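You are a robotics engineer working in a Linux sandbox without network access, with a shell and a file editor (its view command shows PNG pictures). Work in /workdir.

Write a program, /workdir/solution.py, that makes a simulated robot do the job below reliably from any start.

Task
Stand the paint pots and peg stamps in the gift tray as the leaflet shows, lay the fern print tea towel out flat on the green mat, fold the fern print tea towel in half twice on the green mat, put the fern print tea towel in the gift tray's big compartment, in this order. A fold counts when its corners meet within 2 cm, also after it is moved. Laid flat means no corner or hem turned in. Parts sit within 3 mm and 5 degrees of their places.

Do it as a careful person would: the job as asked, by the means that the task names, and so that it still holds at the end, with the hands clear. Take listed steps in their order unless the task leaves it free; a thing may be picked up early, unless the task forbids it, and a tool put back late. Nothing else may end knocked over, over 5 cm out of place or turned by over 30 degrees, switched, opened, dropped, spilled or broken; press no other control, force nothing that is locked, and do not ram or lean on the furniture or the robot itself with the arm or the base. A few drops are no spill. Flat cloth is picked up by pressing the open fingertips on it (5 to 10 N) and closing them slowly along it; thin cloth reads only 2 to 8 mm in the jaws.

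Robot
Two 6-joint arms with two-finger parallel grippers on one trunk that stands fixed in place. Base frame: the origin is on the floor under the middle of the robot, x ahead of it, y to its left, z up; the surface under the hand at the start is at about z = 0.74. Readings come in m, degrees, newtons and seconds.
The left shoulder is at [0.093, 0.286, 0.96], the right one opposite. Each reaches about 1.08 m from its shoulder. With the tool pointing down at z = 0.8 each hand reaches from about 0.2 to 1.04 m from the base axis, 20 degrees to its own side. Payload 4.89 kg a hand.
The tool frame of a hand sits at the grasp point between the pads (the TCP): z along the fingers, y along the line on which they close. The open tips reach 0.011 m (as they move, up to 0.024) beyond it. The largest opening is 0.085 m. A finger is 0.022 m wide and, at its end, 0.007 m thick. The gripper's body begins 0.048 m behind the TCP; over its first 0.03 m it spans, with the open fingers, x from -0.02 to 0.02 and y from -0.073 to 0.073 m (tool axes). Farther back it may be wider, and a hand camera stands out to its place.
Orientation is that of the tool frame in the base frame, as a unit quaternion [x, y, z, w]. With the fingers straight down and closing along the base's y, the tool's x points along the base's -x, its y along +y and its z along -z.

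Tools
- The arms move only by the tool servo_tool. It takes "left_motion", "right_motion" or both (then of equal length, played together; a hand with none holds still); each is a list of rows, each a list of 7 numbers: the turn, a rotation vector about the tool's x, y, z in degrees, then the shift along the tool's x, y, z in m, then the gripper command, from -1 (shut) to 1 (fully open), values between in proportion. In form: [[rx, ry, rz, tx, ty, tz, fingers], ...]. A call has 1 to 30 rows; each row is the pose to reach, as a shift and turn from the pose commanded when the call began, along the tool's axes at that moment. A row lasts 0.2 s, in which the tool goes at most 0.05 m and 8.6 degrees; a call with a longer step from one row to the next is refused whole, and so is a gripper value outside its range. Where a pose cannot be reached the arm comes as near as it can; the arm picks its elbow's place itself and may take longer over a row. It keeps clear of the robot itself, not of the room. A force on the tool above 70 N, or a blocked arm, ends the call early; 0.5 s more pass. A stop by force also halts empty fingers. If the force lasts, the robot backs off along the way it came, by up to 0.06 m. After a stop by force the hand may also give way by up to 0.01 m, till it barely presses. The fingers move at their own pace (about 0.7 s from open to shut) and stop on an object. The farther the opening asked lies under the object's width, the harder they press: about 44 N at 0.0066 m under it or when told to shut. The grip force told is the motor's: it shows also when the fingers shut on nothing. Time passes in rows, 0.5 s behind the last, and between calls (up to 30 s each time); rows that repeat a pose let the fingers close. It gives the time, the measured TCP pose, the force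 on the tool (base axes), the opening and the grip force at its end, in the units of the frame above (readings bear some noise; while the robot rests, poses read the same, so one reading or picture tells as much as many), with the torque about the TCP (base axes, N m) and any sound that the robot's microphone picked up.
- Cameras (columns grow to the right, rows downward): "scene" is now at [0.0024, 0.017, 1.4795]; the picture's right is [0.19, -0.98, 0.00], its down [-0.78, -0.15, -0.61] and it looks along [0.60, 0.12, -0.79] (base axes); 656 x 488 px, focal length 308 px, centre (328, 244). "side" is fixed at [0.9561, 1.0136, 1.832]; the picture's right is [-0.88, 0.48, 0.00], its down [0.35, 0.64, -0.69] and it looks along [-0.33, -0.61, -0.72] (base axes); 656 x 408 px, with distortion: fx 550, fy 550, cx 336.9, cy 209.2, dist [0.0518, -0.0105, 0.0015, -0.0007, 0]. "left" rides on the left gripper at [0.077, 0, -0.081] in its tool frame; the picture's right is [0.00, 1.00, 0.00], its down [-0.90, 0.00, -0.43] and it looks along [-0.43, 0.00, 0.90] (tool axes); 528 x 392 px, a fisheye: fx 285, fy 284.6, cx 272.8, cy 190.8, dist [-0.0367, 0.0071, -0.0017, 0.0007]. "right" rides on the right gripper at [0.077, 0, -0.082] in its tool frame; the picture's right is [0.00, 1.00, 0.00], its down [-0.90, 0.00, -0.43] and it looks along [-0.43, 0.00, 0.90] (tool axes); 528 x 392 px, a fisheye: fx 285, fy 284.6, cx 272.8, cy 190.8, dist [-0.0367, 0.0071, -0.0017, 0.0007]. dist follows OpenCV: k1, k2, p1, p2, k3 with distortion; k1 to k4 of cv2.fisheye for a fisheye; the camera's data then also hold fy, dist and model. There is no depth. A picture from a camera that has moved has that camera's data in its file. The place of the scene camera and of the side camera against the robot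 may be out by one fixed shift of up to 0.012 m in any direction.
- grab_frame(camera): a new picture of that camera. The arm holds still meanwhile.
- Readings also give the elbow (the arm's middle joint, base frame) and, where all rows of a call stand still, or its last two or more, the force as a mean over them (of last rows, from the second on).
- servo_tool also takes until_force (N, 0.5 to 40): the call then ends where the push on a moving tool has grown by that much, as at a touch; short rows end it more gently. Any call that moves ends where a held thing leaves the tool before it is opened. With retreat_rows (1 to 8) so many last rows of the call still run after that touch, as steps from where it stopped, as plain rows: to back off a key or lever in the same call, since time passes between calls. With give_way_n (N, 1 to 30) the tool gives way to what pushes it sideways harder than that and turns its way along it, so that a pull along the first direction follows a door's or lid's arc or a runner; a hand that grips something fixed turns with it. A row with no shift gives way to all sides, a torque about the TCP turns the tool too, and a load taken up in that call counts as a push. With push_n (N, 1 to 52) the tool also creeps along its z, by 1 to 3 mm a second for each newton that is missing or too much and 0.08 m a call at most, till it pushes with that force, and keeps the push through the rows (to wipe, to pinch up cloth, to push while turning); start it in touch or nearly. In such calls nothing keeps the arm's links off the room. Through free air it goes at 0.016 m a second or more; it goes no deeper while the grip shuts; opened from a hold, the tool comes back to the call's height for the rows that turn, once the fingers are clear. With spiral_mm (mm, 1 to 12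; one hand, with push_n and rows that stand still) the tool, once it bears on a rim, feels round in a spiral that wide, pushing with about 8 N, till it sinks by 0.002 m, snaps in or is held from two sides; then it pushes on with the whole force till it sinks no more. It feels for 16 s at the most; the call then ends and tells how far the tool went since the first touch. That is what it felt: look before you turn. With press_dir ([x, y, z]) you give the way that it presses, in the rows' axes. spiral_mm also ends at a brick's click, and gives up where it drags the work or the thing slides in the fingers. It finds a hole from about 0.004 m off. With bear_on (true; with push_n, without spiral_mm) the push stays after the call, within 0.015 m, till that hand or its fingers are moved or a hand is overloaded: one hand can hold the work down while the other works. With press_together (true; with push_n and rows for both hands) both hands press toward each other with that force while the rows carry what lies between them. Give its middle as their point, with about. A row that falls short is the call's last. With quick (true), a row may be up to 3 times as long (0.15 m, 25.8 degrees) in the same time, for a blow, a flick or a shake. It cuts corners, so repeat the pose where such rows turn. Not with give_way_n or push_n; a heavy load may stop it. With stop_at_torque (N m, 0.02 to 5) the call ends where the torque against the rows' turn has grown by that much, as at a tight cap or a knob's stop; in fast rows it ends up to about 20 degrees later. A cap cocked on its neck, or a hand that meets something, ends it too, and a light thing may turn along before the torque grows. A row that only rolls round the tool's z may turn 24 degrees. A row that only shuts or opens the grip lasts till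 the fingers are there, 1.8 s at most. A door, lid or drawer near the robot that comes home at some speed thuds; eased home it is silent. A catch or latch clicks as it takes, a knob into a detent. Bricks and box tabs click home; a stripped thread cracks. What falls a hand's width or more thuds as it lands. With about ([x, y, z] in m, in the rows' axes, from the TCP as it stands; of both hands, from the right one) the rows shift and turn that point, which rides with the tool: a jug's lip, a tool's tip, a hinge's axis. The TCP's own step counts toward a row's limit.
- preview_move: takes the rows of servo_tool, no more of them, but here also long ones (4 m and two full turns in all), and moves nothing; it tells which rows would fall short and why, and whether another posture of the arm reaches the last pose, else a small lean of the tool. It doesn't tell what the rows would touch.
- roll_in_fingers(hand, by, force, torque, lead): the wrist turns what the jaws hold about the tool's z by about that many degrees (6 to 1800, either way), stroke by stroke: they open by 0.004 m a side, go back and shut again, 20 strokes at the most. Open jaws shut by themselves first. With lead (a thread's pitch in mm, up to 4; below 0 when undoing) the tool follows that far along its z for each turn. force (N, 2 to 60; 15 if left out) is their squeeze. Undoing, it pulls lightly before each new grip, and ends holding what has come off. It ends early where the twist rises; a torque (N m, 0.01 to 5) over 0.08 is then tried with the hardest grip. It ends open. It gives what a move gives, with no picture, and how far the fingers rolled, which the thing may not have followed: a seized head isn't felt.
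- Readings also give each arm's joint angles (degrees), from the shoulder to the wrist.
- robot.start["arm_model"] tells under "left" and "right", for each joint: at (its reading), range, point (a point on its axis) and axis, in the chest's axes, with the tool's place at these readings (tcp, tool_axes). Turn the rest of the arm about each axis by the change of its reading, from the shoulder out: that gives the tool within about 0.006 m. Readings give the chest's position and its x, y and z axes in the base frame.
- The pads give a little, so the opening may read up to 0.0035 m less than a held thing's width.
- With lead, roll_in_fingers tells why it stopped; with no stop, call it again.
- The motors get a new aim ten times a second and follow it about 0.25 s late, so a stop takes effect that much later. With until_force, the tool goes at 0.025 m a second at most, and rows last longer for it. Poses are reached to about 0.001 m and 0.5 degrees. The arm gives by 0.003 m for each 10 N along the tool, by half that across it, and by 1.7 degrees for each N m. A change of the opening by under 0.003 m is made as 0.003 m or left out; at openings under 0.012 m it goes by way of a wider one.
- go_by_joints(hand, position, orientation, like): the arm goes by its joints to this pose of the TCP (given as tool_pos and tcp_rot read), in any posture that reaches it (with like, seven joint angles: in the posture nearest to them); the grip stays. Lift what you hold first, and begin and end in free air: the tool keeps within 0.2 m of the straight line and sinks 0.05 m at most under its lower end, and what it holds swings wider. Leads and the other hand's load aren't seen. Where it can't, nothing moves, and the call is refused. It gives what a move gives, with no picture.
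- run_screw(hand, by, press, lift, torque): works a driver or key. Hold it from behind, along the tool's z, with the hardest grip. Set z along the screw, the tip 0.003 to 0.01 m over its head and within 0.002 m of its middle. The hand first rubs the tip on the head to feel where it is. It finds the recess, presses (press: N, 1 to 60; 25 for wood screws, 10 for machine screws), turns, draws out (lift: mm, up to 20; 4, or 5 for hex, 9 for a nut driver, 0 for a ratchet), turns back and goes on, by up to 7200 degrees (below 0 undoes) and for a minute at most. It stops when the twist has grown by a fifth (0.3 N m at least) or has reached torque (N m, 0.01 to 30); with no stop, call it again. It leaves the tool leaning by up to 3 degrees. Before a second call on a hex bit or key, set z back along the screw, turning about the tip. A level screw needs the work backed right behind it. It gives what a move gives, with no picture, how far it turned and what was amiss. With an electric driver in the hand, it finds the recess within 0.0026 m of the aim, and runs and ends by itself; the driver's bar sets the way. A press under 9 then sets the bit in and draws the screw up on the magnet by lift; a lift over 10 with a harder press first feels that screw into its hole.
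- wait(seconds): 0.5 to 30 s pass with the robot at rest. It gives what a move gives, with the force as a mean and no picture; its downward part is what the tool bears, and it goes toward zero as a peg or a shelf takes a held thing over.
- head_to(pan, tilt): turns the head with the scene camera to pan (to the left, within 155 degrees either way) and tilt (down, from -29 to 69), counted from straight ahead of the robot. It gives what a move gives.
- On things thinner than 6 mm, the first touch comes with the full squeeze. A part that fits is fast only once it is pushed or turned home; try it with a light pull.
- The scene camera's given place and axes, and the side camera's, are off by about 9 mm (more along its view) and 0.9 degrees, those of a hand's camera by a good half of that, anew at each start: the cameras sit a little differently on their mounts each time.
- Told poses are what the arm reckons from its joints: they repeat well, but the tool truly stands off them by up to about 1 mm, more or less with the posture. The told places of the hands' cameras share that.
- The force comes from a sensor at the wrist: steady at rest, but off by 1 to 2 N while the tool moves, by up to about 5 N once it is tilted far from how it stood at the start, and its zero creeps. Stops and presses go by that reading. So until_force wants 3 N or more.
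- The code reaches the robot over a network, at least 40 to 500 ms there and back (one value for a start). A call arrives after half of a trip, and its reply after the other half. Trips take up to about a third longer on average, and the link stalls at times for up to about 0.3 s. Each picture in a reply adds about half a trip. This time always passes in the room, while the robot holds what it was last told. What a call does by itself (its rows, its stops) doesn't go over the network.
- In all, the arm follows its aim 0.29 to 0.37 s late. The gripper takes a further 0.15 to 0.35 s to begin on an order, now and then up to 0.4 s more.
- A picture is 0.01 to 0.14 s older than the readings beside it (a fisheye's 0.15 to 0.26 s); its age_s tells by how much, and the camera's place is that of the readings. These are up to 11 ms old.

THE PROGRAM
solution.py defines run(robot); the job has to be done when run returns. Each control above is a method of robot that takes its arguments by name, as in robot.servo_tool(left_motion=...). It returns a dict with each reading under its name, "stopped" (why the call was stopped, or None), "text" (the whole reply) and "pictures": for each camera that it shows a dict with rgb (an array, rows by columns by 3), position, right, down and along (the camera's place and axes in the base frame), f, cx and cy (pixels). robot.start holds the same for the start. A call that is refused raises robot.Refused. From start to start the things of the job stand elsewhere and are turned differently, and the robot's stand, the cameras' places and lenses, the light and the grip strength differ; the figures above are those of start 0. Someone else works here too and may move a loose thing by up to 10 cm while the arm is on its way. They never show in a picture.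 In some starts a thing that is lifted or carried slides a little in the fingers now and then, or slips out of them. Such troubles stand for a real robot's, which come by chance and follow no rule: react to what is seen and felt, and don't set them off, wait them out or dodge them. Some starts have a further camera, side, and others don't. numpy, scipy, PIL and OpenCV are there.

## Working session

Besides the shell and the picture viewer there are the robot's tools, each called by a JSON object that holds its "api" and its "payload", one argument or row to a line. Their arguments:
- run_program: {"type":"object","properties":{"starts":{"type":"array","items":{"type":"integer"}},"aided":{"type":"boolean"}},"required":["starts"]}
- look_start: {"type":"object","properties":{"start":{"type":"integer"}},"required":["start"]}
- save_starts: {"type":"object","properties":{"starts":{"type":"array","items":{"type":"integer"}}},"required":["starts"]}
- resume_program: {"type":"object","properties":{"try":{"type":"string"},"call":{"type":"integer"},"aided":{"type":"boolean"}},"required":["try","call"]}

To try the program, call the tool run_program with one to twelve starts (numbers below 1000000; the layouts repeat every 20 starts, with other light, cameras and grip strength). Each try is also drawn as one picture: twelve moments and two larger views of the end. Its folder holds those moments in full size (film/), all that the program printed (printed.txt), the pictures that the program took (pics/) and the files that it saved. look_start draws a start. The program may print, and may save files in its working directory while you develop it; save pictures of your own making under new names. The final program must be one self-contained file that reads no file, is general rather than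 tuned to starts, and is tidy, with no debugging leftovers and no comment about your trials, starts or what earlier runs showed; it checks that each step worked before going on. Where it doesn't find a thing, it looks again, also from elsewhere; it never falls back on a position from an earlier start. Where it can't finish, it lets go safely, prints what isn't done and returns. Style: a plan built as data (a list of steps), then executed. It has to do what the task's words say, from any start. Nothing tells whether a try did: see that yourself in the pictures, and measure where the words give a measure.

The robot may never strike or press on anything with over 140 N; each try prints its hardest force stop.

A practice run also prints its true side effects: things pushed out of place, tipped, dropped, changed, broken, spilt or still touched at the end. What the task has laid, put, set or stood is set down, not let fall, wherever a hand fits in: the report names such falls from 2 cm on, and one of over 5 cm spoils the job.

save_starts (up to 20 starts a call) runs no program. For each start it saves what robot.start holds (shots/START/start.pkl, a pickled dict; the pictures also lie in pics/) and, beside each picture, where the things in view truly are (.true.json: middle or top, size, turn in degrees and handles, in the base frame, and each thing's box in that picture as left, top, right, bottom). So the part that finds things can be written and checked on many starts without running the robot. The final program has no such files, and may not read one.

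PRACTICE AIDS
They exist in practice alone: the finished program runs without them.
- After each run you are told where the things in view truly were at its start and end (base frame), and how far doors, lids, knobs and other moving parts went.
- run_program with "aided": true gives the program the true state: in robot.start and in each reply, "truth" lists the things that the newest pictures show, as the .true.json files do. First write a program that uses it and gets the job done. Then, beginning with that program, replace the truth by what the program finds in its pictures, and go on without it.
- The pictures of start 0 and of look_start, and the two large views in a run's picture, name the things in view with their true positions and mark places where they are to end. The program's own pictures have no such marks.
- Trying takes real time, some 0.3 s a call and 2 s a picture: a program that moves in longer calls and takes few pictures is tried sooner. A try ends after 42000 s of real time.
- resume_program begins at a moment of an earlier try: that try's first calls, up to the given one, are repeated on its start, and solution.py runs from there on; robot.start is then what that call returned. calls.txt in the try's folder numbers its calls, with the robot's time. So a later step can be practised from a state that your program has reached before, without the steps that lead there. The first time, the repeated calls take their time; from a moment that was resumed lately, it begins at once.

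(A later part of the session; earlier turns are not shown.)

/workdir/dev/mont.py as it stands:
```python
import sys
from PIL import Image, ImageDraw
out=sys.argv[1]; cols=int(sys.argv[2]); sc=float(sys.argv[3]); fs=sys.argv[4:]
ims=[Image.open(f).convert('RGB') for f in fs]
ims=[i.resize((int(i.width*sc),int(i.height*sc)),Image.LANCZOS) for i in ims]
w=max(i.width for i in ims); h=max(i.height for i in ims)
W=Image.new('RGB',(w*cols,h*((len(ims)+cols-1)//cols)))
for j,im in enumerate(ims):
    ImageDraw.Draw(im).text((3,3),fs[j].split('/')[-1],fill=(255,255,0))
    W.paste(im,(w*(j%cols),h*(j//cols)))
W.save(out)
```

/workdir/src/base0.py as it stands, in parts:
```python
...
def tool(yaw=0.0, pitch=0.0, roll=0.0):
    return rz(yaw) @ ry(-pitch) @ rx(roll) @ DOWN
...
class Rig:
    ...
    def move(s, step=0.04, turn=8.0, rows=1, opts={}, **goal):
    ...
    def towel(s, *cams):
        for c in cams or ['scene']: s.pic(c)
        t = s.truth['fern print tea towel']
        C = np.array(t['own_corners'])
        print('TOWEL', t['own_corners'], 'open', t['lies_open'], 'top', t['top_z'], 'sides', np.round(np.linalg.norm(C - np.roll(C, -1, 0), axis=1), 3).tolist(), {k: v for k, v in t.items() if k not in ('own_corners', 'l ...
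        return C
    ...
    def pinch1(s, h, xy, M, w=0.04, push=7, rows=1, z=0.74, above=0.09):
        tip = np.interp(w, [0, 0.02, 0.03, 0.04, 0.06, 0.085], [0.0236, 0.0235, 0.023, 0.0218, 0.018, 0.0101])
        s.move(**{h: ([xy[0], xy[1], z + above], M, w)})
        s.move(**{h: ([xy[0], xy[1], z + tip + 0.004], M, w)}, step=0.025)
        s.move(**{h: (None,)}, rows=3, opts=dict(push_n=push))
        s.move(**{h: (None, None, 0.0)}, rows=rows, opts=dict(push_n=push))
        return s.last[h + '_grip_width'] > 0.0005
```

View /workdir/dev/m.png

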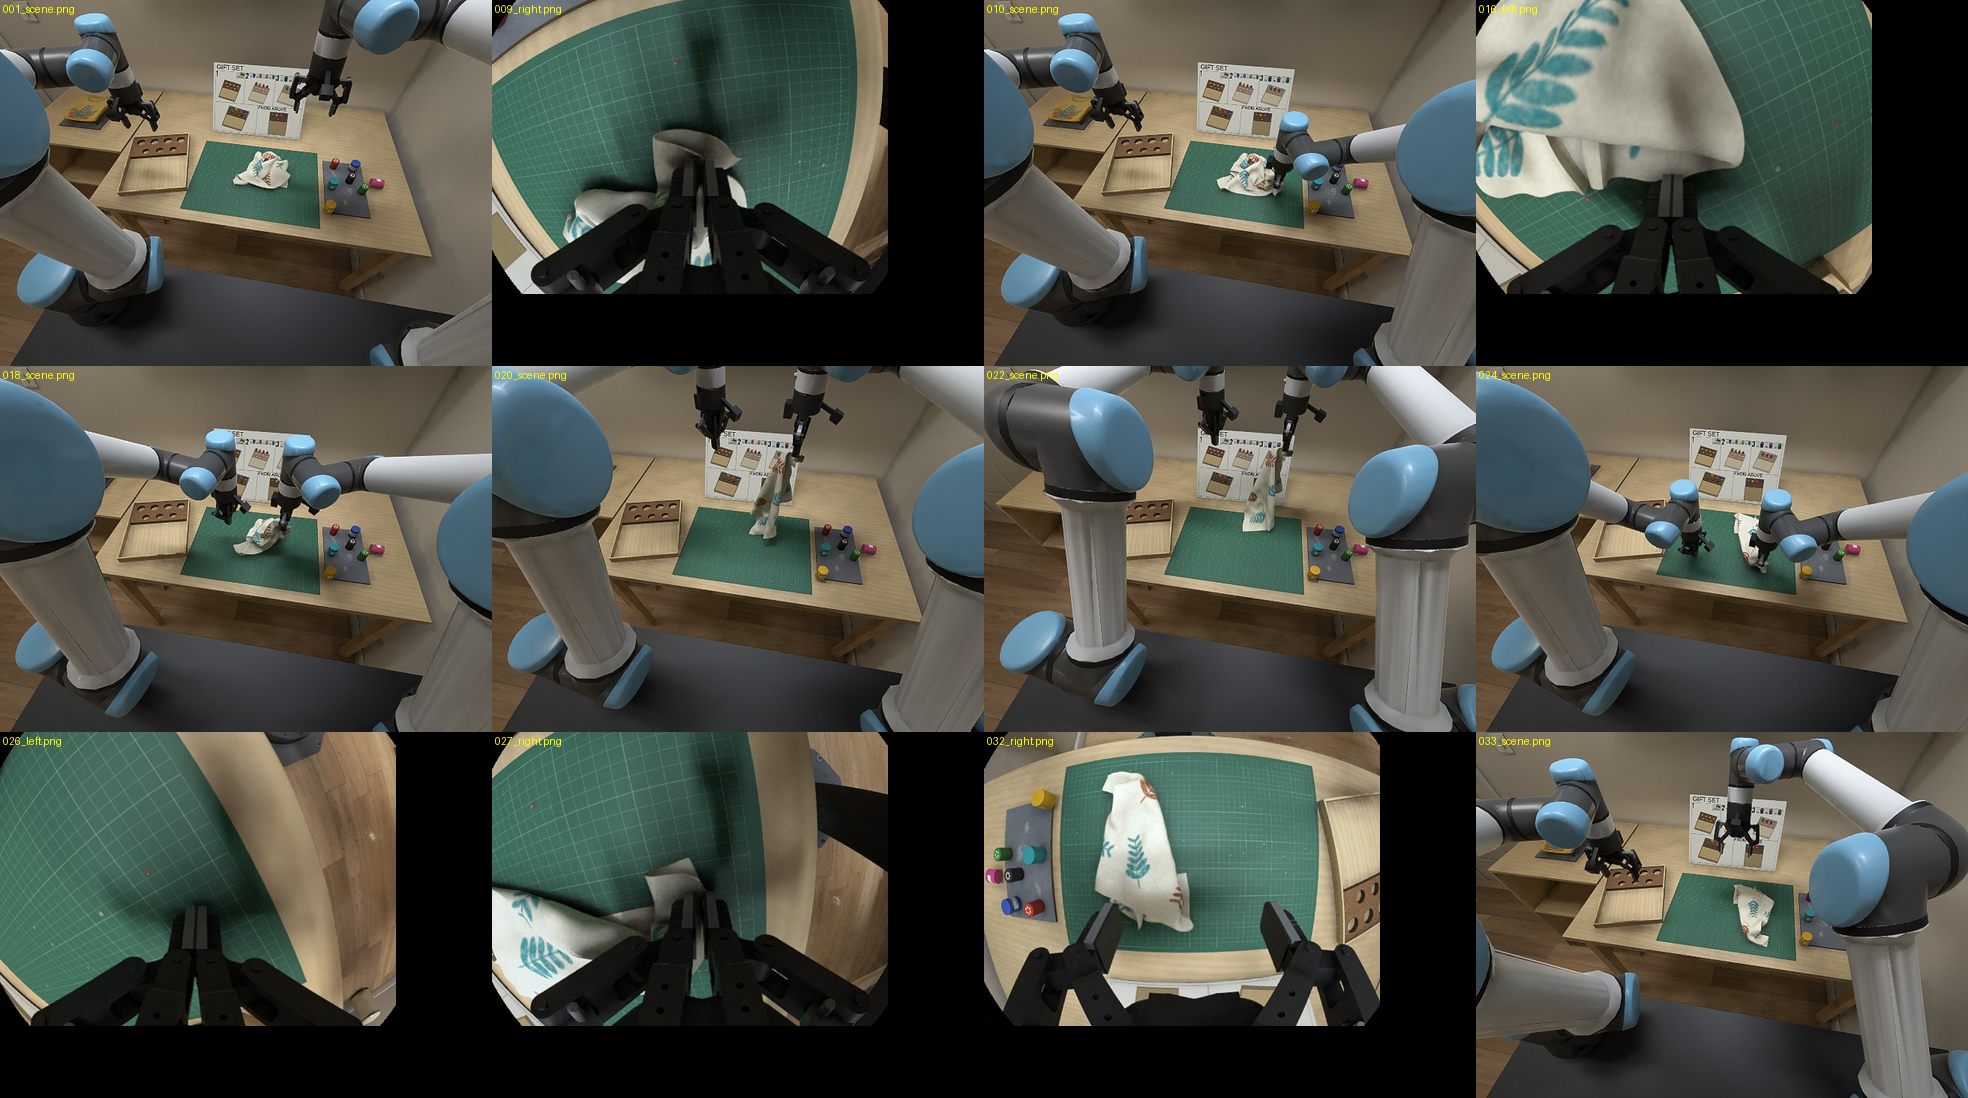

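```bash
cd /workdir; cat runs/003_start4/calls.txt | tr '\n' ';'; cat > exp/e4.py <<'E'
def run(robot):
    r = Rig(robot)
    r.w['left'] = 0.0
    r.move(left=([0.60, -0.12, 1.20],), step=0.04)
    r.move(left=([0.58, 0.27, 0.80],), step=0.03)
    r.move(left=([0.58, 0.30, 0.775],), step=0.02)
    r.move(right=([0.60, 0.02, 1.0], tool(0, -20), 0.085))
    r.towel('right', 'scene')
E
cat src/base0.py exp/e4.py > solution.py
```

```text
1 2.1 s servo_tool;2 2.1 s grab_frame;3 5.5 s servo_tool;4 6.9 s servo_tool;5 8.6 s servo_tool;6 9.9 s servo_tool;7 14.1 s servo_tool;8 15.4 s servo_tool;9 15.4 s grab_frame;10 15.5 s grab_frame;11 18.1 s servo_tool;12 18.1 s grab_frame;13 18.2 s grab_frame;14 20.5 s servo_tool;15 20.6 s grab_frame;16 20.7 s grab_frame;17 23.6 s servo_tool;18 23.6 s grab_frame;19 23.7 s grab_frame;20 26.3 s wait;21 26.4 s grab_frame;22 26.5 s grab_frame;
```

{"api": "resume_program", "payload": {
  "try": "003_start4",
  "call": 17,
  "aided": true
}}

```text
start 4: the program ran to its end; ended at 34 s after 6 calls; force stops 0; side effects: gift towel is still touched; picture: runs/008_start4/film.png
truly, at the start (base frame, m): gift tray middle [0.587, 0.496, 0.754], turned -75.0 degrees; teal fabric paint pot middle [0.572, -0.236, 0.771], turned -7.0 degrees; yellow fabric paint pot middle [0.462, -0.217, 0.771], turned -4.0 degrees; pink fabric paint pot middle [0.615, -0.414, 0.758], turned -3.0 degrees; blue fabric paint pot middle [0.68, -0.33, 0.771], turned -90.0 degrees; green peg stamp middle [0.564, -0.349, 0.771], turned -86.0 degrees; red peg stamp middle [0.68, -0.25, 0.771], turned 130.0 degrees; black peg stamp middle [0.611, -0.308, 0.771], turned -166.0 degrees; fern print tea towel middle [0.616, 0.024, 0.76],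 its own corners [[0.723, 0.07, 0.748], [0.658, -0.019, 0.741], [0.546, -0.062, 0.741], [0.553, 0.159, 0.741]], 24% lying open; green mat top [0.575, 0.07, 0.74], turned -90.0 degrees; gift tray's big compartment top [0.529, 0.48, 0.745], turned -75.0 degrees; small parts board middle [0.585, -0.29, 0.744], turned -90.0 degrees
truly, at the end (base frame, m): gift tray middle [0.587, 0.496, 0.754], turned -75.0 degrees; teal fabric paint pot middle [0.572, -0.236, 0.771], turned -7.0 degrees; yellow fabric paint pot middle [0.462, -0.217, 0.771], turned -4.0 degrees; pink fabric paint pot middle [0.615, -0.414, 0.758], turned -3.0 degrees; blue fabric paint pot middle [0.68, -0.33, 0.771], turned -90.0 degrees; green peg stamp middle [0.564, -0.349, 0.771], turned -86.0 degrees; red peg stamp middle [0.68, -0.25, 0.771], turned 130.0 degrees; black peg stamp middle [0.611, -0.308, 0.771], turned -166.0 degrees; fern print tea towel middle [0.574, 0.093, 0.755], its own corners [[0.543, 0.12, 0.741], [0.567, -0.129, 0.741], [0.549, 0.089, 0.741], [0.565, 0.303, 0.748]], 39% lying open; green mat top [0.575, 0.07, 0.74], turned -90.0 degrees; gift tray's big compartment top [0.529, 0.48, 0.745], turned -75.0 degrees; gift set leaflet middle [0.93, 0.107, 0.873], turned -89.0 degrees; small parts board middle [0.585, -0.29, 0.744], turned -90.0 degrees
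  left t=25.4 real=5.0 pos=[0.5991, -0.1202, 1.1996] off=1.0 w=0.0015 ff=31.9 F=[0.1, 0.0, -0.3] 
  left t=29.9 real=13.2 pos=[0.5768, 0.2702, 0.8002] off=3.2 w=0.0015 ff=32.0 F=[-0.3, -0.5, -0.3] 
  left t=30.9 real=3.1 pos=[0.5794, 0.3007, 0.775] off=0.9 w=0.0015 ff=31.3 F=[0.2, -0.2, 0.1] 
  right t=33.7 real=7.9 pos=[0.5993, 0.0202, 0.9996] off=0.8 w=0.0853 ff=0.0 F=[-1.7, 0.1, 1.6] 
TOWEL [[0.543, 0.12, 0.741], [0.567, -0.129, 0.741], [0.549, 0.089, 0.741], [0.565, 0.304, 0.748]] open 0.39 top 0.782 sides [0.25, 0.219, 0.216, 0.185] {}
```

```bash
cd /workdir; ls runs/008_start4/pics; python3 dev/mont.py dev/m.png 2 1.5 $(ls runs/008_start4/pics/*.png | tail -2)
```

```text
027_right.json
027_right.png
028_scene.json
028_scene.png
```

View /workdir/dev/m.png

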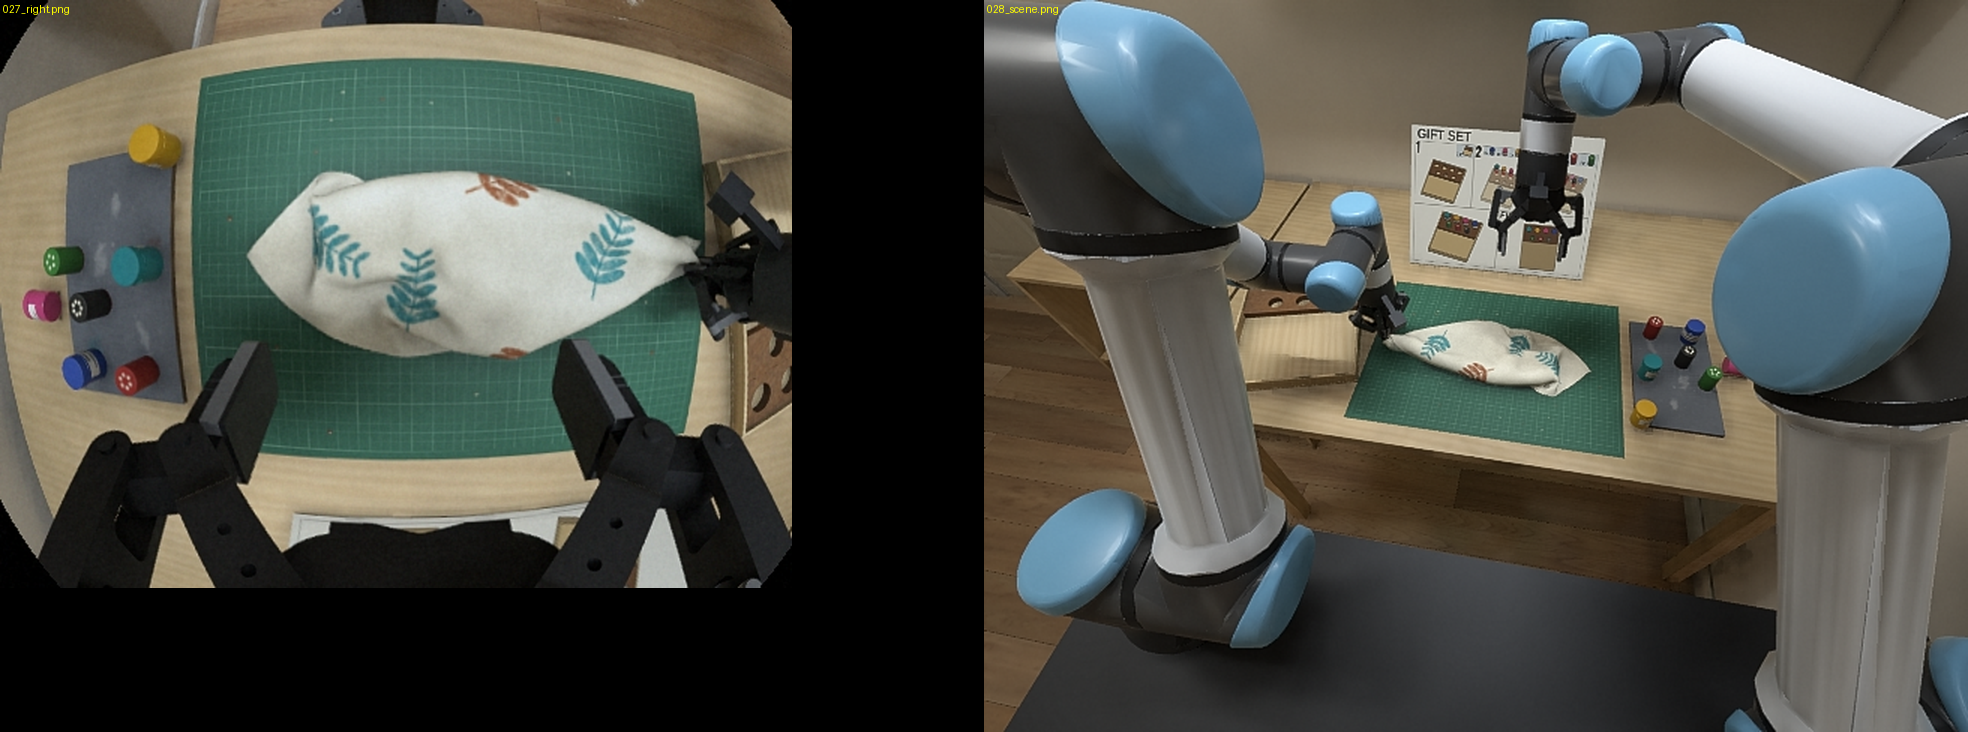

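```bash
cd /workdir; cat runs/008_start4/calls.txt | tail -7 | tr '\n' ';'; cat > exp/e5.py <<'E'
def run(robot):
    r = Rig(robot)
    r.w['left'] = 0.0
    r.pinch1('right', [0.614, -0.057], tool(-43), 0.04, rows=8)
    r.towel('right')
    r.move(left=([0.60, 0.23, 0.9],), right=([0.62, -0.07, 0.9], tool(-20)), step=0.03)
    r.move(left=([0.70, 0.235, 1.05],), right=([0.70, -0.095, 1.05], tool(0)), step=0.03)
    r.towel('scene')
    r.move(left=([0.72, 0.235, 1.01],), right=([0.72, -0.095, 1.01]), step=0.03) if 0 else None
    r.move(left=([0.46, 0.235, 0.80],), right=([0.46, -0.095, 0.80],), step=0.03)
    r.move(left=([0.42, 0.235, 0.772],), right=([0.42, -0.095, 0.772],), step=0.02)
    r.move(right=(None, None, 0.04))
    r.move(right=([0.42, -0.11, 0.85],), step=0.03)
    r.move(right=([0.60, 0.02, 1.0], tool(0, -20), 0.085))
    r.towel('right', 'scene')
E
cat src/base0.py exp/e5.py > solution.py
```

```text
17 23.6 s servo_tool;18 25.4 s servo_tool;19 29.9 s servo_tool;20 30.9 s servo_tool;21 33.7 s servo_tool;22 33.8 s grab_frame;23 33.9 s grab_frame;
```

{"api": "resume_program", "payload": {
  "try": "008_start4",
  "call": 21,
  "aided": true
}}

```text
start 4: the program ran to its end; ended at 58 s after 15 calls; force stops 0; side effects: gift towel is still touched; picture: runs/009_start4/film.png
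truly, at the start (base frame, m): gift tray middle [0.587, 0.496, 0.754], turned -75.0 degrees; teal fabric paint pot middle [0.572, -0.236, 0.771], turned -7.0 degrees; yellow fabric paint pot middle [0.462, -0.217, 0.771], turned -4.0 degrees; pink fabric paint pot middle [0.615, -0.414, 0.758], turned -3.0 degrees; blue fabric paint pot middle [0.68, -0.33, 0.771], turned -90.0 degrees; green peg stamp middle [0.564, -0.349, 0.771], turned -86.0 degrees; red peg stamp middle [0.68, -0.25, 0.771], turned 130.0 degrees; black peg stamp middle [0.611, -0.308, 0.771], turned -166.0 degrees; fern print tea towel middle [0.616, 0.024, 0.76], its own corners [[0.723, 0.07, 0.748], [0.658, -0.019, 0.741], [0.546, -0.062, 0.741], [0.553, 0.159, 0.741]], 24% lying open; green mat top [0.575, 0.07, 0.74], turned -90.0 degrees; gift tray's big compartment top [0.529, 0.48, 0.745], turned -75.0 degrees; small parts board middle [0.585, -0.29, 0.744], turned -90.0 degrees
truly, at the end (base frame, m): gift tray middle [0.587, 0.496, 0.754], turned -75.0 degrees; teal fabric paint pot middle [0.572, -0.236, 0.771], turned -7.0 degrees; yellow fabric paint pot middle [0.462, -0.217, 0.771], turned -4.0 degrees; pink fabric paint pot middle [0.615, -0.414, 0.758], turned -3.0 degrees; blue fabric paint pot middle [0.68, -0.33, 0.771], turned -90.0 degrees; green peg stamp middle [0.564, -0.349, 0.771], turned -86.0 degrees; red peg stamp middle [0.68, -0.25, 0.771], turned 130.0 degrees; black peg stamp middle [0.611, -0.308, 0.771], turned -166.0 degrees; fern print tea towel middle [0.473, 0.05, 0.749], its own corners [[0.554, 0.135, 0.741], [0.471, -0.101, 0.757], [0.609, -0.001, 0.741], [0.402, 0.235, 0.744]], 47% lying open; green mat top [0.575, 0.07, 0.74], turned -90.0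 degrees; gift tray's big compartment top [0.529, 0.48, 0.745], turned -75.0 degrees; gift set leaflet middle [0.93, 0.107, 0.873], turned -89.0 degrees; small parts board middle [0.585, -0.29, 0.744], turned -90.0 degrees
  right t=35.6 real=6.1 pos=[0.6139, -0.0572, 0.8313] off=1.3 w=0.0405 ff=0.2 F=[-0.8, 0.7, 0.4] 
  right t=36.8 real=4.7 pos=[0.6137, -0.057, 0.766] off=0.4 w=0.0405 ff=0.0 F=[-0.4, 0.1, 0.0] 
  right t=39.0 real=7.8 pos=[0.6142, -0.057, 0.7637] off=2.1 w=0.0405 ff=0.9 F=[-0.2, -0.4, 10.7] 
  right t=43.2 real=18.2 pos=[0.6146, -0.0568, 0.7652] off=1.6 w=0.0025 ff=31.8 F=[-0.9, 1.4, 8.2] 
TOWEL [[0.543, 0.12, 0.741], [0.577, -0.12, 0.741], [0.549, 0.089, 0.741], [0.565, 0.303, 0.748]] open 0.37 top 0.782 sides [0.242, 0.211, 0.215, 0.184] {}
  left t=45.8 real=12.2 pos=[0.6011, 0.2291, 0.9003] off=1.5 w=0.0015 ff=31.6 F=[-0.1, -0.3, -0.5] 
  right t=45.8 real=12.2 pos=[0.62, -0.0704, 0.8963] off=3.7 w=0.0025 ff=31.7 F=[0.0, 0.6, -0.6] 
  left t=48.7 real=11.8 pos=[0.6996, 0.2348, 1.05] off=0.4 w=0.0015 ff=31.8 F=[-0.1, -0.3, -0.5] 
  right t=48.7 real=11.8 pos=[0.6999, -0.0946, 1.0504] off=0.6 w=0.0025 ff=31.4 F=[-0.8, 0.0, -0.2] 
TOWEL [[0.671, 0.119, 0.788], [0.712, -0.117, 0.958], [0.677, 0.003, 0.796], [0.686, 0.238, 1.024]] open 0.22 top 1.054 sides [0.294, 0.205, 0.328, 0.265] {}
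  left t=51.9 real=11.7 pos=[0.4596, 0.2336, 0.7996] off=1.5 w=0.0015 ff=31.5 F=[0.4, 0.1, -0.3] 
  right t=51.9 real=11.7 pos=[0.4604, -0.0957, 0.7998] off=0.8 w=0.0025 ff=31.6 F=[-0.2, 0.3, 0.1] 
  left t=53.1 real=5.3 pos=[0.4197, 0.2341, 0.772] off=0.9 w=0.0015 ff=31.6 F=[0.5, -0.2, -0.1] 
  right t=53.1 real=5.3 pos=[0.4203, -0.0953, 0.7715] off=0.7 w=0.0025 ff=31.5 F=[0.7, 0.0, 0.6] 
  right t=54.6 real=5.7 pos=[0.4204, -0.0953, 0.7715] off=0.7 w=0.0395 ff=0.0 F=[0.6, -0.4, 0.3] 
  right t=55.8 real=4.0 pos=[0.4196, -0.1102, 0.8496] off=0.6 w=0.0405 ff=0.0 F=[-0.6, -0.4, -0.5] 
  right t=57.9 real=5.3 pos=[0.5994, 0.0208, 1.0007] off=1.2 w=0.0848 ff=0.0 F=[-2.1, 0.7, 1.1] 
TOWEL [[0.554, 0.135, 0.741], [0.471, -0.101, 0.757], [0.609, -0.001, 0.741], [0.402, 0.235, 0.744]] open 0.47 top 0.777 sides [0.251, 0.171, 0.314, 0.182] {}
```

```bash
cd /workdir; d=$(ls -d runs/* | tail -1); python3 dev/mont.py dev/m.png 2 1.2 $(ls $d/pics/*.png | tail -4)
```

```text
(no output)
```

View /workdir/dev/m.png

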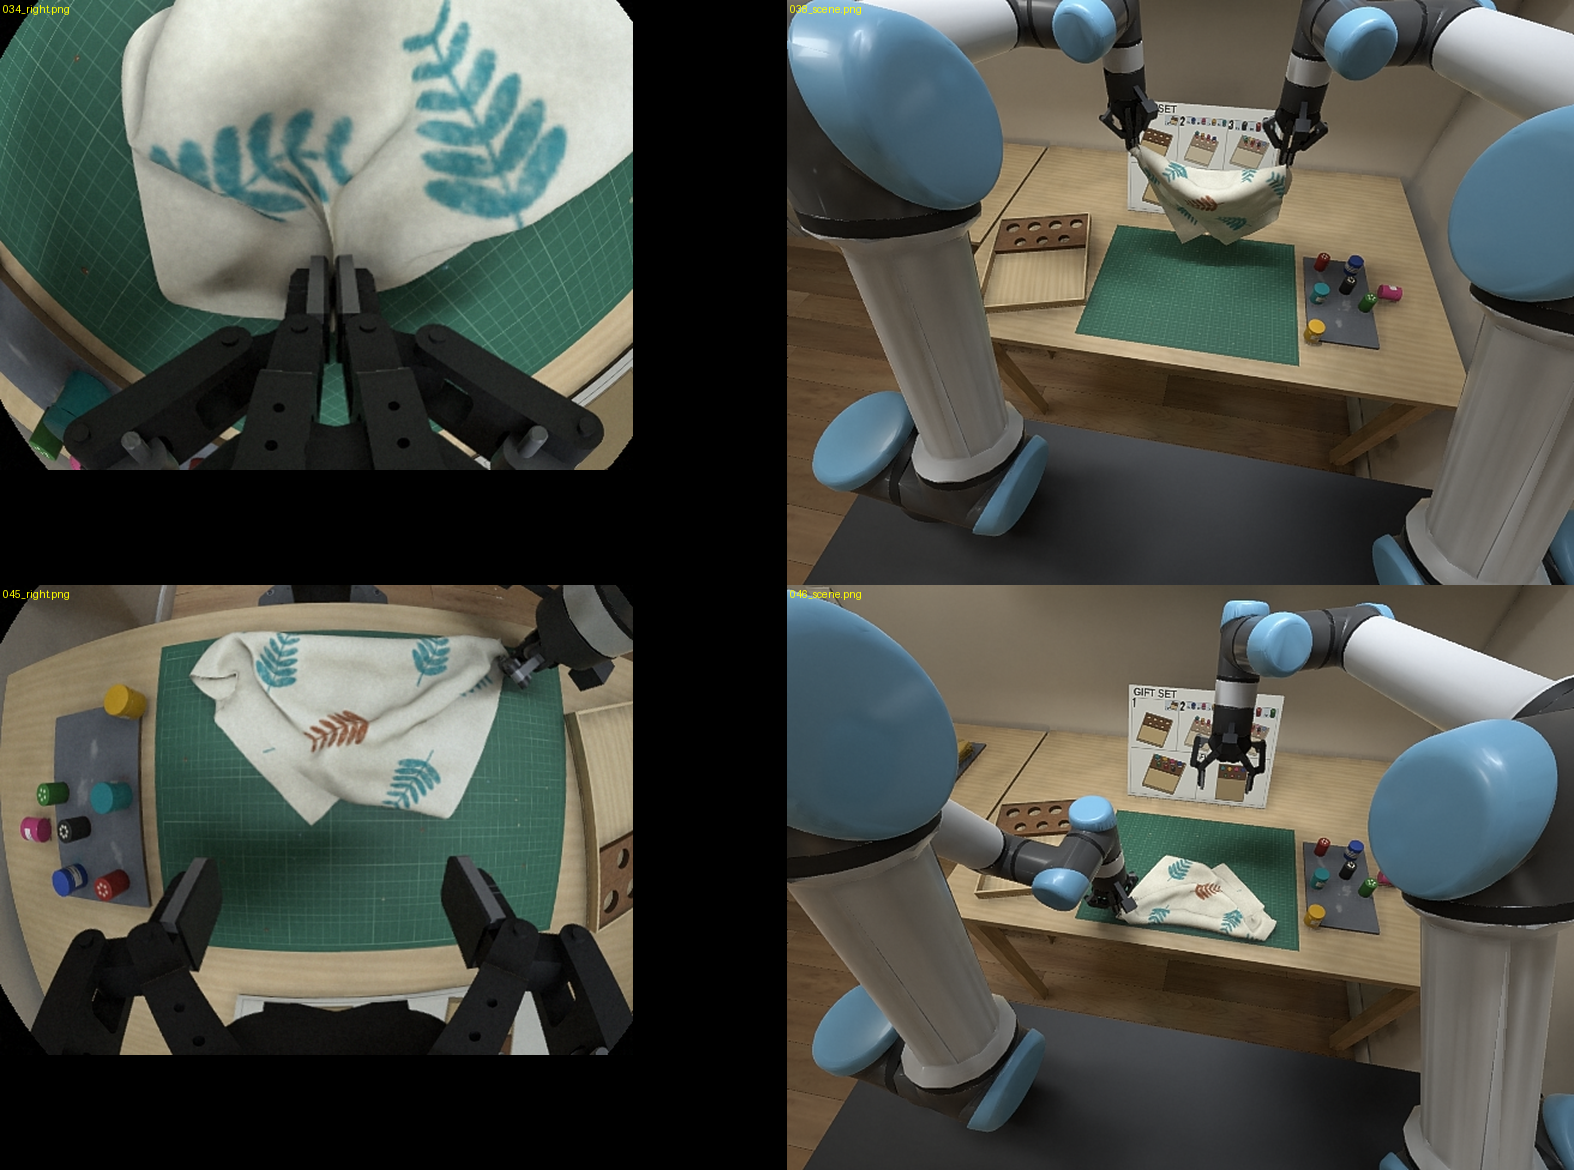

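```bash
cd /workdir; cat runs/009_start4/calls.txt | tail -3 | tr '\n' ';'; cat > exp/e5.py <<'E'
def run(robot):
    r = Rig(robot)
    r.w['left'] = 0.0
    r.pinch1('right', [0.580, -0.001], tool(0), 0.035, rows=7)
    r.towel('right')
    r.move(left=([0.50, 0.21, 0.9], tool(20)),right=([0.56, -0.03, 0.9], tool(-30)), step=0.03)
    r.move(left=([0.66, 0.205, 1.12], tool(0)), right=([0.66, -0.065, 1.12], tool(-45)), step=0.03)
    r.towel('scene')
    r.move(left=([0.76, 0.21, 1.09],), right=([0.76, -0.07, 1.09]), step=0.03) if 0 else None
    r.move(left=([0.77, 0.21, 1.09],), right=([0.77, -0.07, 1.09],), step=0.03)
    r.towel('scene')
    r.move(left=([0.49, 0.21, 0.80],), right=([0.49, -0.07, 0.80],), step=0.03)
    r.move(left=([0.44, 0.21, 0.772],), right=([0.44, -0.07, 0.772],), step=0.02)
    r.towel('left', 'right')
    r.move(right=(None, None, 0.04), left=(None, None, 0.04))
    r.move(right=([0.44, -0.08, 0.85],), left=([0.44, 0.22, 0.85],), step=0.03)
    r.move(right=([0.60, 0.07, 1.0], tool(0, -20), 0.085), left=([0.45, 0.42, 0.95],))
    r.towel('right', 'scene')
E
cat src/base0.py exp/e5.py > solution.py
```

```text
34 57.9 s servo_tool;35 57.9 s grab_frame;36 58.0 s grab_frame;
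```

{"api": "resume_program", "payload": {
  "try": "009_start4",
  "call": 34,
  "aided": true
}}

```text
start 4: the program ran to its end; ended at 83 s after 19 calls; force stops 0; side effects: none; picture: runs/010_start4/film.png
truly, at the start (base frame, m): gift tray middle [0.587, 0.496, 0.754], turned -75.0 degrees; teal fabric paint pot middle [0.572, -0.236, 0.771], turned -7.0 degrees; yellow fabric paint pot middle [0.462, -0.217, 0.771], turned -4.0 degrees; pink fabric paint pot middle [0.615, -0.414, 0.758], turned -3.0 degrees; blue fabric paint pot middle [0.68, -0.33, 0.771], turned -90.0 degrees; green peg stamp middle [0.564, -0.349, 0.771], turned -86.0 degrees; red peg stamp middle [0.68, -0.25, 0.771], turned 130.0 degrees; black peg stamp middle [0.611, -0.308, 0.771], turned -166.0 degrees; fern print tea towel middle [0.616, 0.024, 0.76], its own corners [[0.723, 0.07, 0.748], [0.658, -0.019, 0.741], [0.546, -0.062, 0.741], [0.553, 0.159, 0.741]], 24% lying open; green mat top [0.575, 0.07, 0.74], turned -90.0 degrees; gift tray's big compartment top [0.529, 0.48, 0.745], turned -75.0 degrees; small parts board middle [0.585, -0.29, 0.744], turned -90.0 degrees
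truly, at the end (base frame, m): gift tray middle [0.587, 0.496, 0.754], turned -75.0 degrees; teal fabric paint pot middle [0.572, -0.236, 0.771], turned -7.0 degrees; yellow fabric paint pot middle [0.462, -0.217, 0.771], turned -4.0 degrees; pink fabric paint pot middle [0.615, -0.414, 0.758], turned -3.0 degrees; blue fabric paint pot middle [0.68, -0.33, 0.771], turned -90.0 degrees; green peg stamp middle [0.564, -0.349, 0.771], turned -86.0 degrees; red peg stamp middle [0.68, -0.25, 0.771], turned 130.0 degrees; black peg stamp middle [0.611, -0.308, 0.771], turned -166.0 degrees; fern print tea towel middle [0.48, 0.042, 0.752], its own corners [[0.597, 0.015, 0.741], [0.623, -0.101, 0.767], [0.478, -0.076, 0.748], [0.428, 0.236, 0.741]], 36% lying open; green mat top [0.575, 0.07, 0.74], turned -90.0 degrees; gift tray's big compartment top [0.529, 0.48, 0.745], turned -75.0 degrees; gift set leaflet middle [0.93, 0.107, 0.873], turned -89.0 degrees; small parts board middle [0.585, -0.29, 0.744], turned -90.0 degrees
649] off=1.6 w=0.0352 ff=0.9 F=[-1.4, -0.6, 7.5] 
  right t=65.1 real=11.5 pos=[0.5802, -0.001, 0.7661] off=1.3 w=0.0015 ff=32.5 F=[0.1, 1.4, 6.9] 
TOWEL [[0.559, 0.121, 0.741], [0.482, -0.098, 0.756], [0.612, -0.007, 0.741], [0.402, 0.235, 0.744]] open 0.44 top 0.777 sides [0.233, 0.159, 0.32, 0.194] {}
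  left t=67.0 real=8.1 pos=[0.5005, 0.21, 0.9] off=0.5 w=0.0015 ff=32.1 F=[0.2, -0.3, -0.6] 
  right t=67.0 real=8.1 pos=[0.5593, -0.0295, 0.8963] off=3.8 w=0.0013 ff=31.4 F=[-0.4, -0.1, -0.6] 
  left t=69.7 real=10.5 pos=[0.6603, 0.2053, 1.1198] off=0.5 w=0.0015 ff=31.5 F=[0.3, -0.7, -0.6] 
  right t=69.7 real=10.5 pos=[0.6593, -0.0647, 1.121] off=1.3 w=0.0013 ff=31.4 F=[-0.6, 0.9, -0.3] 
TOWEL [[0.666, 0.004, 0.948], [0.678, -0.081, 0.872], [0.684, -0.084, 1.088], [0.647, 0.218, 1.091]] open 0.22 top 1.122 sides [0.115, 0.216, 0.304, 0.258] {}
  left t=72.1 real=7.2 pos=[0.7703, 0.2104, 1.0899] off=0.5 w=0.0015 ff=32.2 F=[-0.1, -0.5, 0.0] 
  right t=72.1 real=7.2 pos=[0.7695, -0.0692, 1.0911] off=1.4 w=0.0013 ff=32.3 F=[-1.1, -0.2, 0.2] 
TOWEL [[0.782, 0.001, 0.919], [0.777, -0.084, 0.839], [0.794, -0.088, 1.058], [0.757, 0.223, 1.061]] open 0.22 top 1.093 sides [0.117, 0.22, 0.313, 0.265] {}
  left t=76.5 real=14.9 pos=[0.4901, 0.2098, 0.8004] off=0.5 w=0.0015 ff=32.2 F=[0.6, -0.2, 0.4] 
  right t=76.5 real=14.9 pos=[0.491, -0.0698, 0.7999] off=1.0 w=0.0013 ff=32.1 F=[-0.4, 0.4, 0.9] 
  left t=77.7 real=5.0 pos=[0.4404, 0.2097, 0.772] off=0.5 w=0.0015 ff=31.5 F=[0.3, -0.1, 0.0] 
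  right t=77.7 real=5.0 pos=[0.4413, -0.0698, 0.7724] off=1.4 w=0.0013 ff=31.8 F=[-0.3, -0.3, 0.2] 
TOWEL [[0.595, 0.015, 0.741], [0.622, -0.102, 0.768], [0.47, -0.085, 0.745], [0.428, 0.223, 0.744]] open 0.34 top 0.792 sides [0.123, 0.155, 0.311, 0.267] {}
  right t=79.4 real=5.1 pos=[0.4404, -0.0697, 0.7714] off=0.8 w=0.04 ff=0.1 F=[-0.7, -0.1, 0.4] 
  left t=79.4 real=5.1 pos=[0.44, 0.2097, 0.7719] off=0.3 w=0.0405 ff=0.0 F=[0.3, 0.1, 0.0] 
  right t=80.6 real=3.4 pos=[0.4408, -0.0801, 0.8503] off=0.9 w=0.04 ff=0.0 F=[-0.9, 0.1, -0.5] 
  left t=80.6 real=3.4 pos=[0.4401, 0.2199, 0.8501] off=0.2 w=0.0405 ff=0.0 F=[0.3, -0.3, -0.3] 
  right t=82.7 real=1.3 pos=[0.5992, 0.0704, 1.0007] off=1.1 w=0.0853 ff=0.0 F=[-1.7, 0.9, 1.4] 
  left t=82.7 real=1.3 pos=[0.4488, 0.4199, 0.9506] off=1.3 w=0.0405 ff=0.0 F=[0.3, -0.8, 0.0] 
TOWEL [[0.597, 0.015, 0.741], [0.623, -0.101, 0.767], [0.478, -0.076, 0.748], [0.428, 0.236, 0.741]] open 0.36 top 0.79 sides [0.122, 0.148, 0.316, 0.278] {}
```

```bash
cd /workdir; d=$(ls -d runs/* | tail -1); python3 dev/mont.py dev/m.png 3 1 $(ls $d/pics/*.png | tail -7| head -6)
```

```text
(no output)
```

View /workdir/dev/m.png

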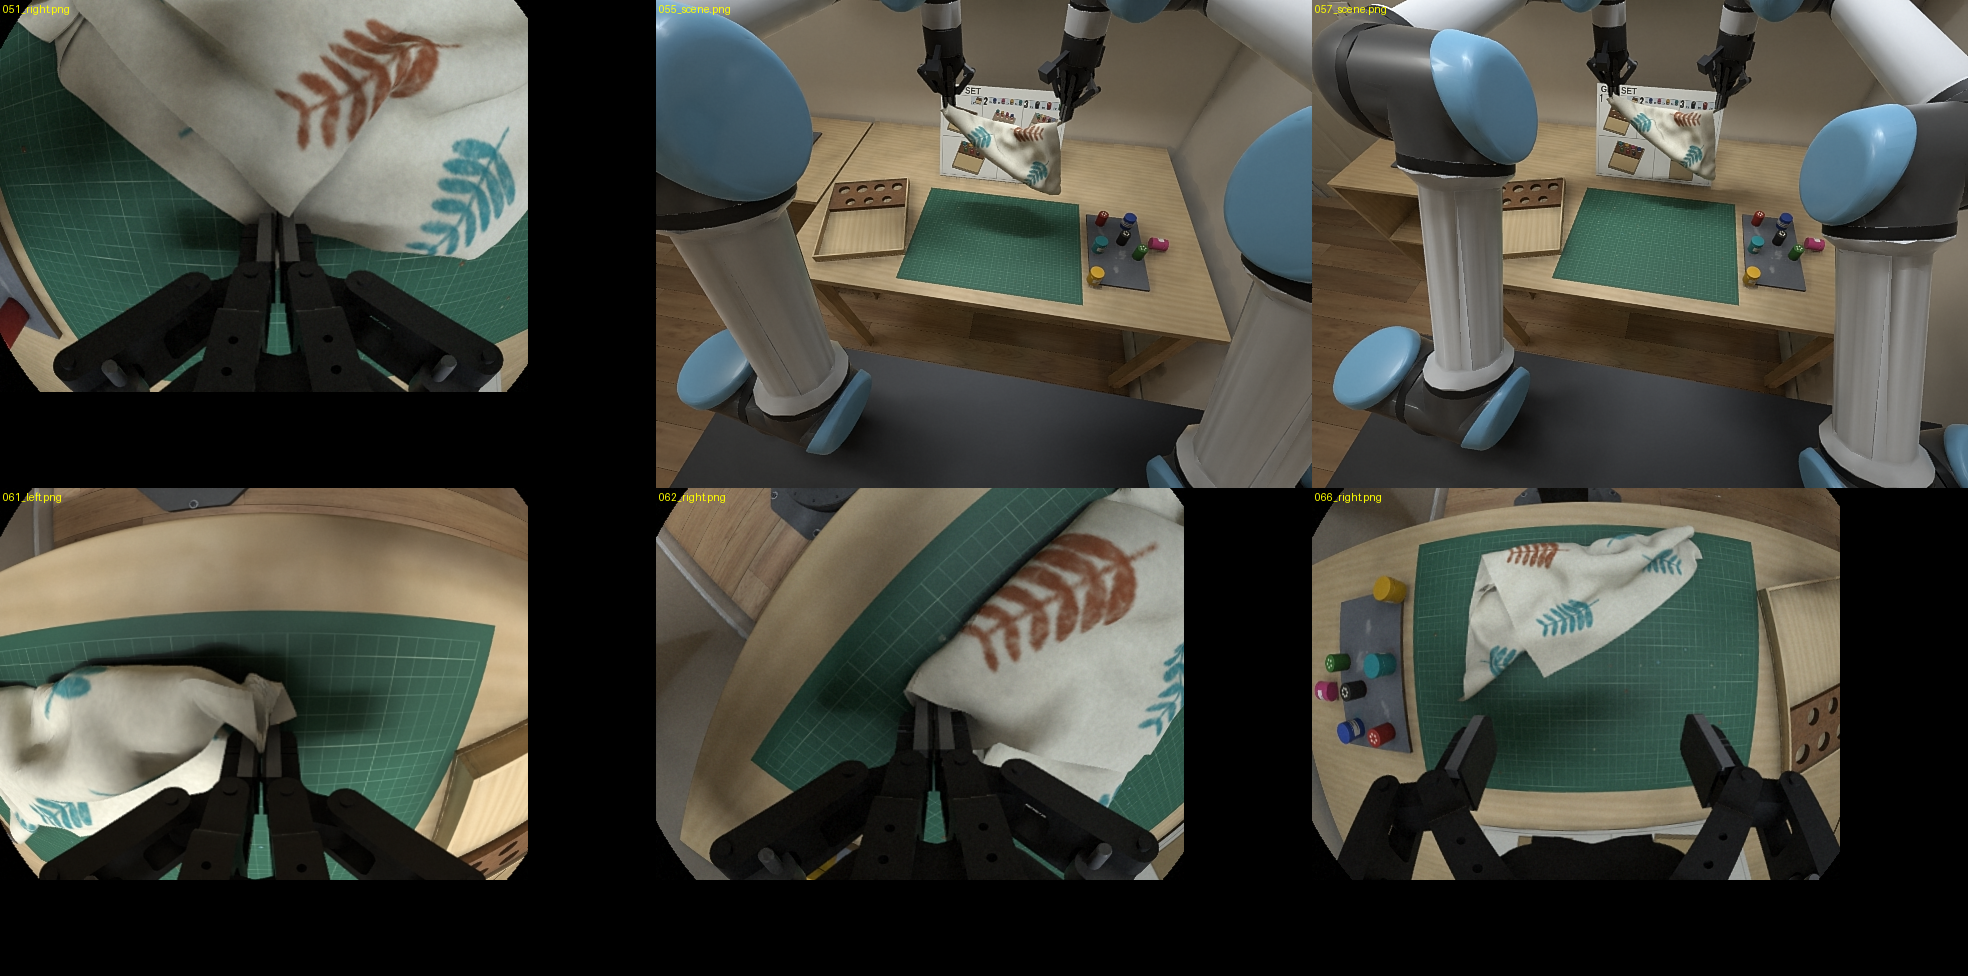

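```bash
cd /workdir; cat > exp/e5.py <<'E'
def run(robot):
    r = Rig(robot)
    r.w['left'] = 0.0
    r.move(left=([0.42, 0.26, 0.775],))
    C = r.towel('right')
    r.pinch1('right', C[0][:2] + 0.028 * np.array([-0.82, -0.57]), tool(35), 0.035, rows=7)
    r.towel('right')
    r.move(left=([0.50, 0.25, 0.9], tool(20)),right=([0.54, 0.05, 0.9], tool(0)), step=0.03)
    r.move(left=([0.66, 0.195, 1.12], tool(0)), right=([0.66, -0.055, 1.12], tool(-45)), step=0.03)
    r.towel('scene')
    for k in range(1, 7):
        r.move(left=([0.66, 0.195+0.005*k, 1.12],), right=([0.66, -0.055-0.005*k, 1.12],), rows=3)
        if abs(r.last['left_wrist_force'][1] - r.last['right_wrist_force'][1]) > 5: break
    r.towel('scene')
    yl, yr = r.cmd['left'][0][1] - 0.004, r.cmd['right'][0][1] + 0.004
    r.move(left=([0.77, yl, 1.09],), right=([0.77, yr, 1.09],), step=0.03)
    r.towel('scene')
    r.move(left=([0.49, yl, 0.80],), right=([0.49, yr, 0.80],), step=0.03)
    r.move(left=([0.44, yl, 0.772],), right=([0.44, yr, 0.772],), step=0.02)
    r.towel('left', 'right')
    r.move(right=(None, None, 0.04), left=(None, None, 0.04))
    r.move(right=([0.44, yr - 0.01, 0.85],), left=([0.44, yl + 0.01, 0.85],), step=0.03)
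    r.move(right=([0.60, 0.07, 1.0], tool(0, -20), 0.085), left=([0.45, 0.42, 0.95],))
    r.towel('right', 'scene')
E
cat src/base0.py exp/e5.py > solution.py
```

```text
(no output)
```

{"api": "resume_program", "payload": {
  "try": "009_start4",
  "call": 34,
  "aided": true
}}

```text
start 4: the program ran to its end; ended at 96 s after 28 calls; force stops 0; side effects: none; picture: runs/011_start4/film.png
truly, at the start (base frame, m): gift tray middle [0.587, 0.496, 0.754], turned -75.0 degrees; teal fabric paint pot middle [0.572, -0.236, 0.771], turned -7.0 degrees; yellow fabric paint pot middle [0.462, -0.217, 0.771], turned -4.0 degrees; pink fabric paint pot middle [0.615, -0.414, 0.758], turned -3.0 degrees; blue fabric paint pot middle [0.68, -0.33, 0.771], turned -90.0 degrees; green peg stamp middle [0.564, -0.349, 0.771], turned -86.0 degrees; red peg stamp middle [0.68, -0.25, 0.771], turned 130.0 degrees; black peg stamp middle [0.611, -0.308, 0.771], turned -166.0 degrees; fern print tea towel middle [0.616, 0.024, 0.76], its own corners [[0.723, 0.07, 0.748], [0.658, -0.019, 0.741], [0.546, -0.062, 0.741], [0.553, 0.159, 0.741]], 24% lying open; green mat top [0.575, 0.07, 0.74], turned -90.0 degrees; gift tray's big compartment top [0.529, 0.48, 0.745], turned -75.0 degrees; small parts board middle [0.585, -0.29, 0.744], turned -90.0 degrees
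truly, at the end (base frame, m): gift tray middle [0.587, 0.496, 0.754], turned -75.0 degrees; teal fabric paint pot middle [0.572, -0.236, 0.771], turned -7.0 degrees; yellow fabric paint pot middle [0.462, -0.217, 0.771], turned -4.0 degrees; pink fabric paint pot middle [0.615, -0.414, 0.758], turned -3.0 degrees; blue fabric paint pot middle [0.68, -0.33, 0.771], turned -90.0 degrees; green peg stamp middle [0.564, -0.349, 0.771], turned -86.0 degrees; red peg stamp middle [0.68, -0.25, 0.771], turned 130.0 degrees; black peg stamp middle [0.611, -0.308, 0.771], turned -166.0 degrees; fern print tea towel middle [0.565, 0.2, 0.756], its own corners [[0.674, 0.255, 0.742], [0.583, 0.071, 0.741], [0.636, 0.185, 0.741], [0.414, 0.214, 0.756]], 24% lying open; green mat top [0.575, 0.07, 0.74], turned -90.0 degrees; gift tray's big compartment top [0.529, 0.48, 0.745], turned -75.0 degrees; gift set leaflet middle [0.93, 0.107, 0.873], turned -89.0 degrees; small parts board middle [0.585, -0.29, 0.744], turned -90.0 degrees
3, 1.1204] off=0.5 w=0.0015 ff=31.6 F=[0.4, -0.3, 0.3] 
  right t=80.4 real=2.9 pos=[0.6603, -0.0699, 1.1198] off=0.4 w=0.0 ff=25.4 F=[-0.7, 0.0, 0.4] 
  left t=81.6 real=2.8 pos=[0.6603, 0.2147, 1.1205] off=0.7 w=0.0015 ff=32.0 F=[0.0, -0.5, -0.4] 
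  right t=81.6 real=2.8 pos=[0.6598, -0.0755, 1.1196] off=0.7 w=0.0 ff=25.5 F=[0.0, 0.2, 0.3] 
  left t=82.9 real=3.0 pos=[0.6593, 0.22, 1.1203] off=0.8 w=0.0015 ff=31.2 F=[0.4, -0.9, -0.1] 
  right t=82.9 real=3.0 pos=[0.6599, -0.0802, 1.1199] off=0.2 w=0.0 ff=25.7 F=[-0.5, 0.5, 0.1] 
  left t=84.1 real=2.9 pos=[0.6593, 0.2252, 1.1201] off=0.7 w=0.0015 ff=31.7 F=[0.4, -0.2, -0.4] 
  right t=84.1 real=2.9 pos=[0.6598, -0.0845, 1.1197] off=0.6 w=0.0 ff=25.4 F=[-1.0, 0.6, 0.9] 
TOWEL [[0.641, 0.295, 0.842], [0.632, 0.064, 0.741], [0.669, 0.183, 0.741], [0.649, 0.238, 1.095]] open 0.17 top 1.107 sides [0.252, 0.125, 0.359, 0.259] {}
  left t=85.7 real=3.7 pos=[0.77, 0.2213, 1.0906] off=0.7 w=0.0015 ff=31.2 F=[0.1, -0.1, 0.2] 
  right t=85.7 real=3.7 pos=[0.7699, -0.0809, 1.09] off=0.1 w=0.0 ff=26.0 F=[-1.2, 0.3, -0.2] 
TOWEL [[0.81, 0.275, 0.808], [0.628, 0.061, 0.741], [0.678, 0.175, 0.741], [0.762, 0.233, 1.065]] open 0.22 top 1.077 sides [0.289, 0.124, 0.34, 0.265] {}
  left t=89.2 real=10.0 pos=[0.49, 0.2204, 0.7996] off=0.7 w=0.0015 ff=32.0 F=[0.9, -0.2, 0.2] 
  right t=89.2 real=10.0 pos=[0.4899, -0.0809, 0.799] off=1.0 w=0.0 ff=26.1 F=[-0.6, 0.2, 0.1] 
  left t=90.5 real=4.2 pos=[0.4399, 0.221, 0.7719] off=0.1 w=0.0015 ff=32.3 F=[0.7, -0.4, 0.9] 
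  right t=90.5 real=4.2 pos=[0.4396, -0.0805, 0.772] off=0.6 w=0.0 ff=25.7 F=[0.0, -0.2, 0.3] 
TOWEL [[0.676, 0.252, 0.742], [0.583, 0.072, 0.741], [0.635, 0.185, 0.741], [0.427, 0.234, 0.747]] open 0.24 top 0.795 sides [0.203, 0.124, 0.214, 0.25] {}
  right t=92.1 real=5.8 pos=[0.44, -0.0807, 0.7718] off=0.4 w=0.04 ff=0.1 F=[0.0, 0.2, 0.3] 
  left t=92.1 real=5.8 pos=[0.4399, 0.221, 0.7719] off=0.1 w=0.0405 ff=0.0 F=[0.4, -0.3, 0.2] 
  right t=93.4 real=3.2 pos=[0.4398, -0.0908, 0.8499] off=0.3 w=0.04 ff=0.1 F=[-0.8, 0.2, 0.4] 
  left t=93.4 real=3.2 pos=[0.4391, 0.2308, 0.85] off=0.9 w=0.0405 ff=0.0 F=[0.5, -0.1, -0.4] 
  right t=96.3 real=1.9 pos=[0.6001, 0.0691, 1.0001] off=0.9 w=0.0853 ff=0.0 F=[-1.7, 1.1, 1.3] 
  left t=96.3 real=1.9 pos=[0.4493, 0.4185, 0.9495] off=1.7 w=0.0405 ff=0.0 F=[0.5, 0.2, 0.0] 
TOWEL [[0.674, 0.255, 0.742], [0.583, 0.071, 0.741], [0.636, 0.185, 0.741], [0.414, 0.214, 0.756]] open 0.24 top 0.792 sides [0.205, 0.126, 0.224, 0.264] {}
```

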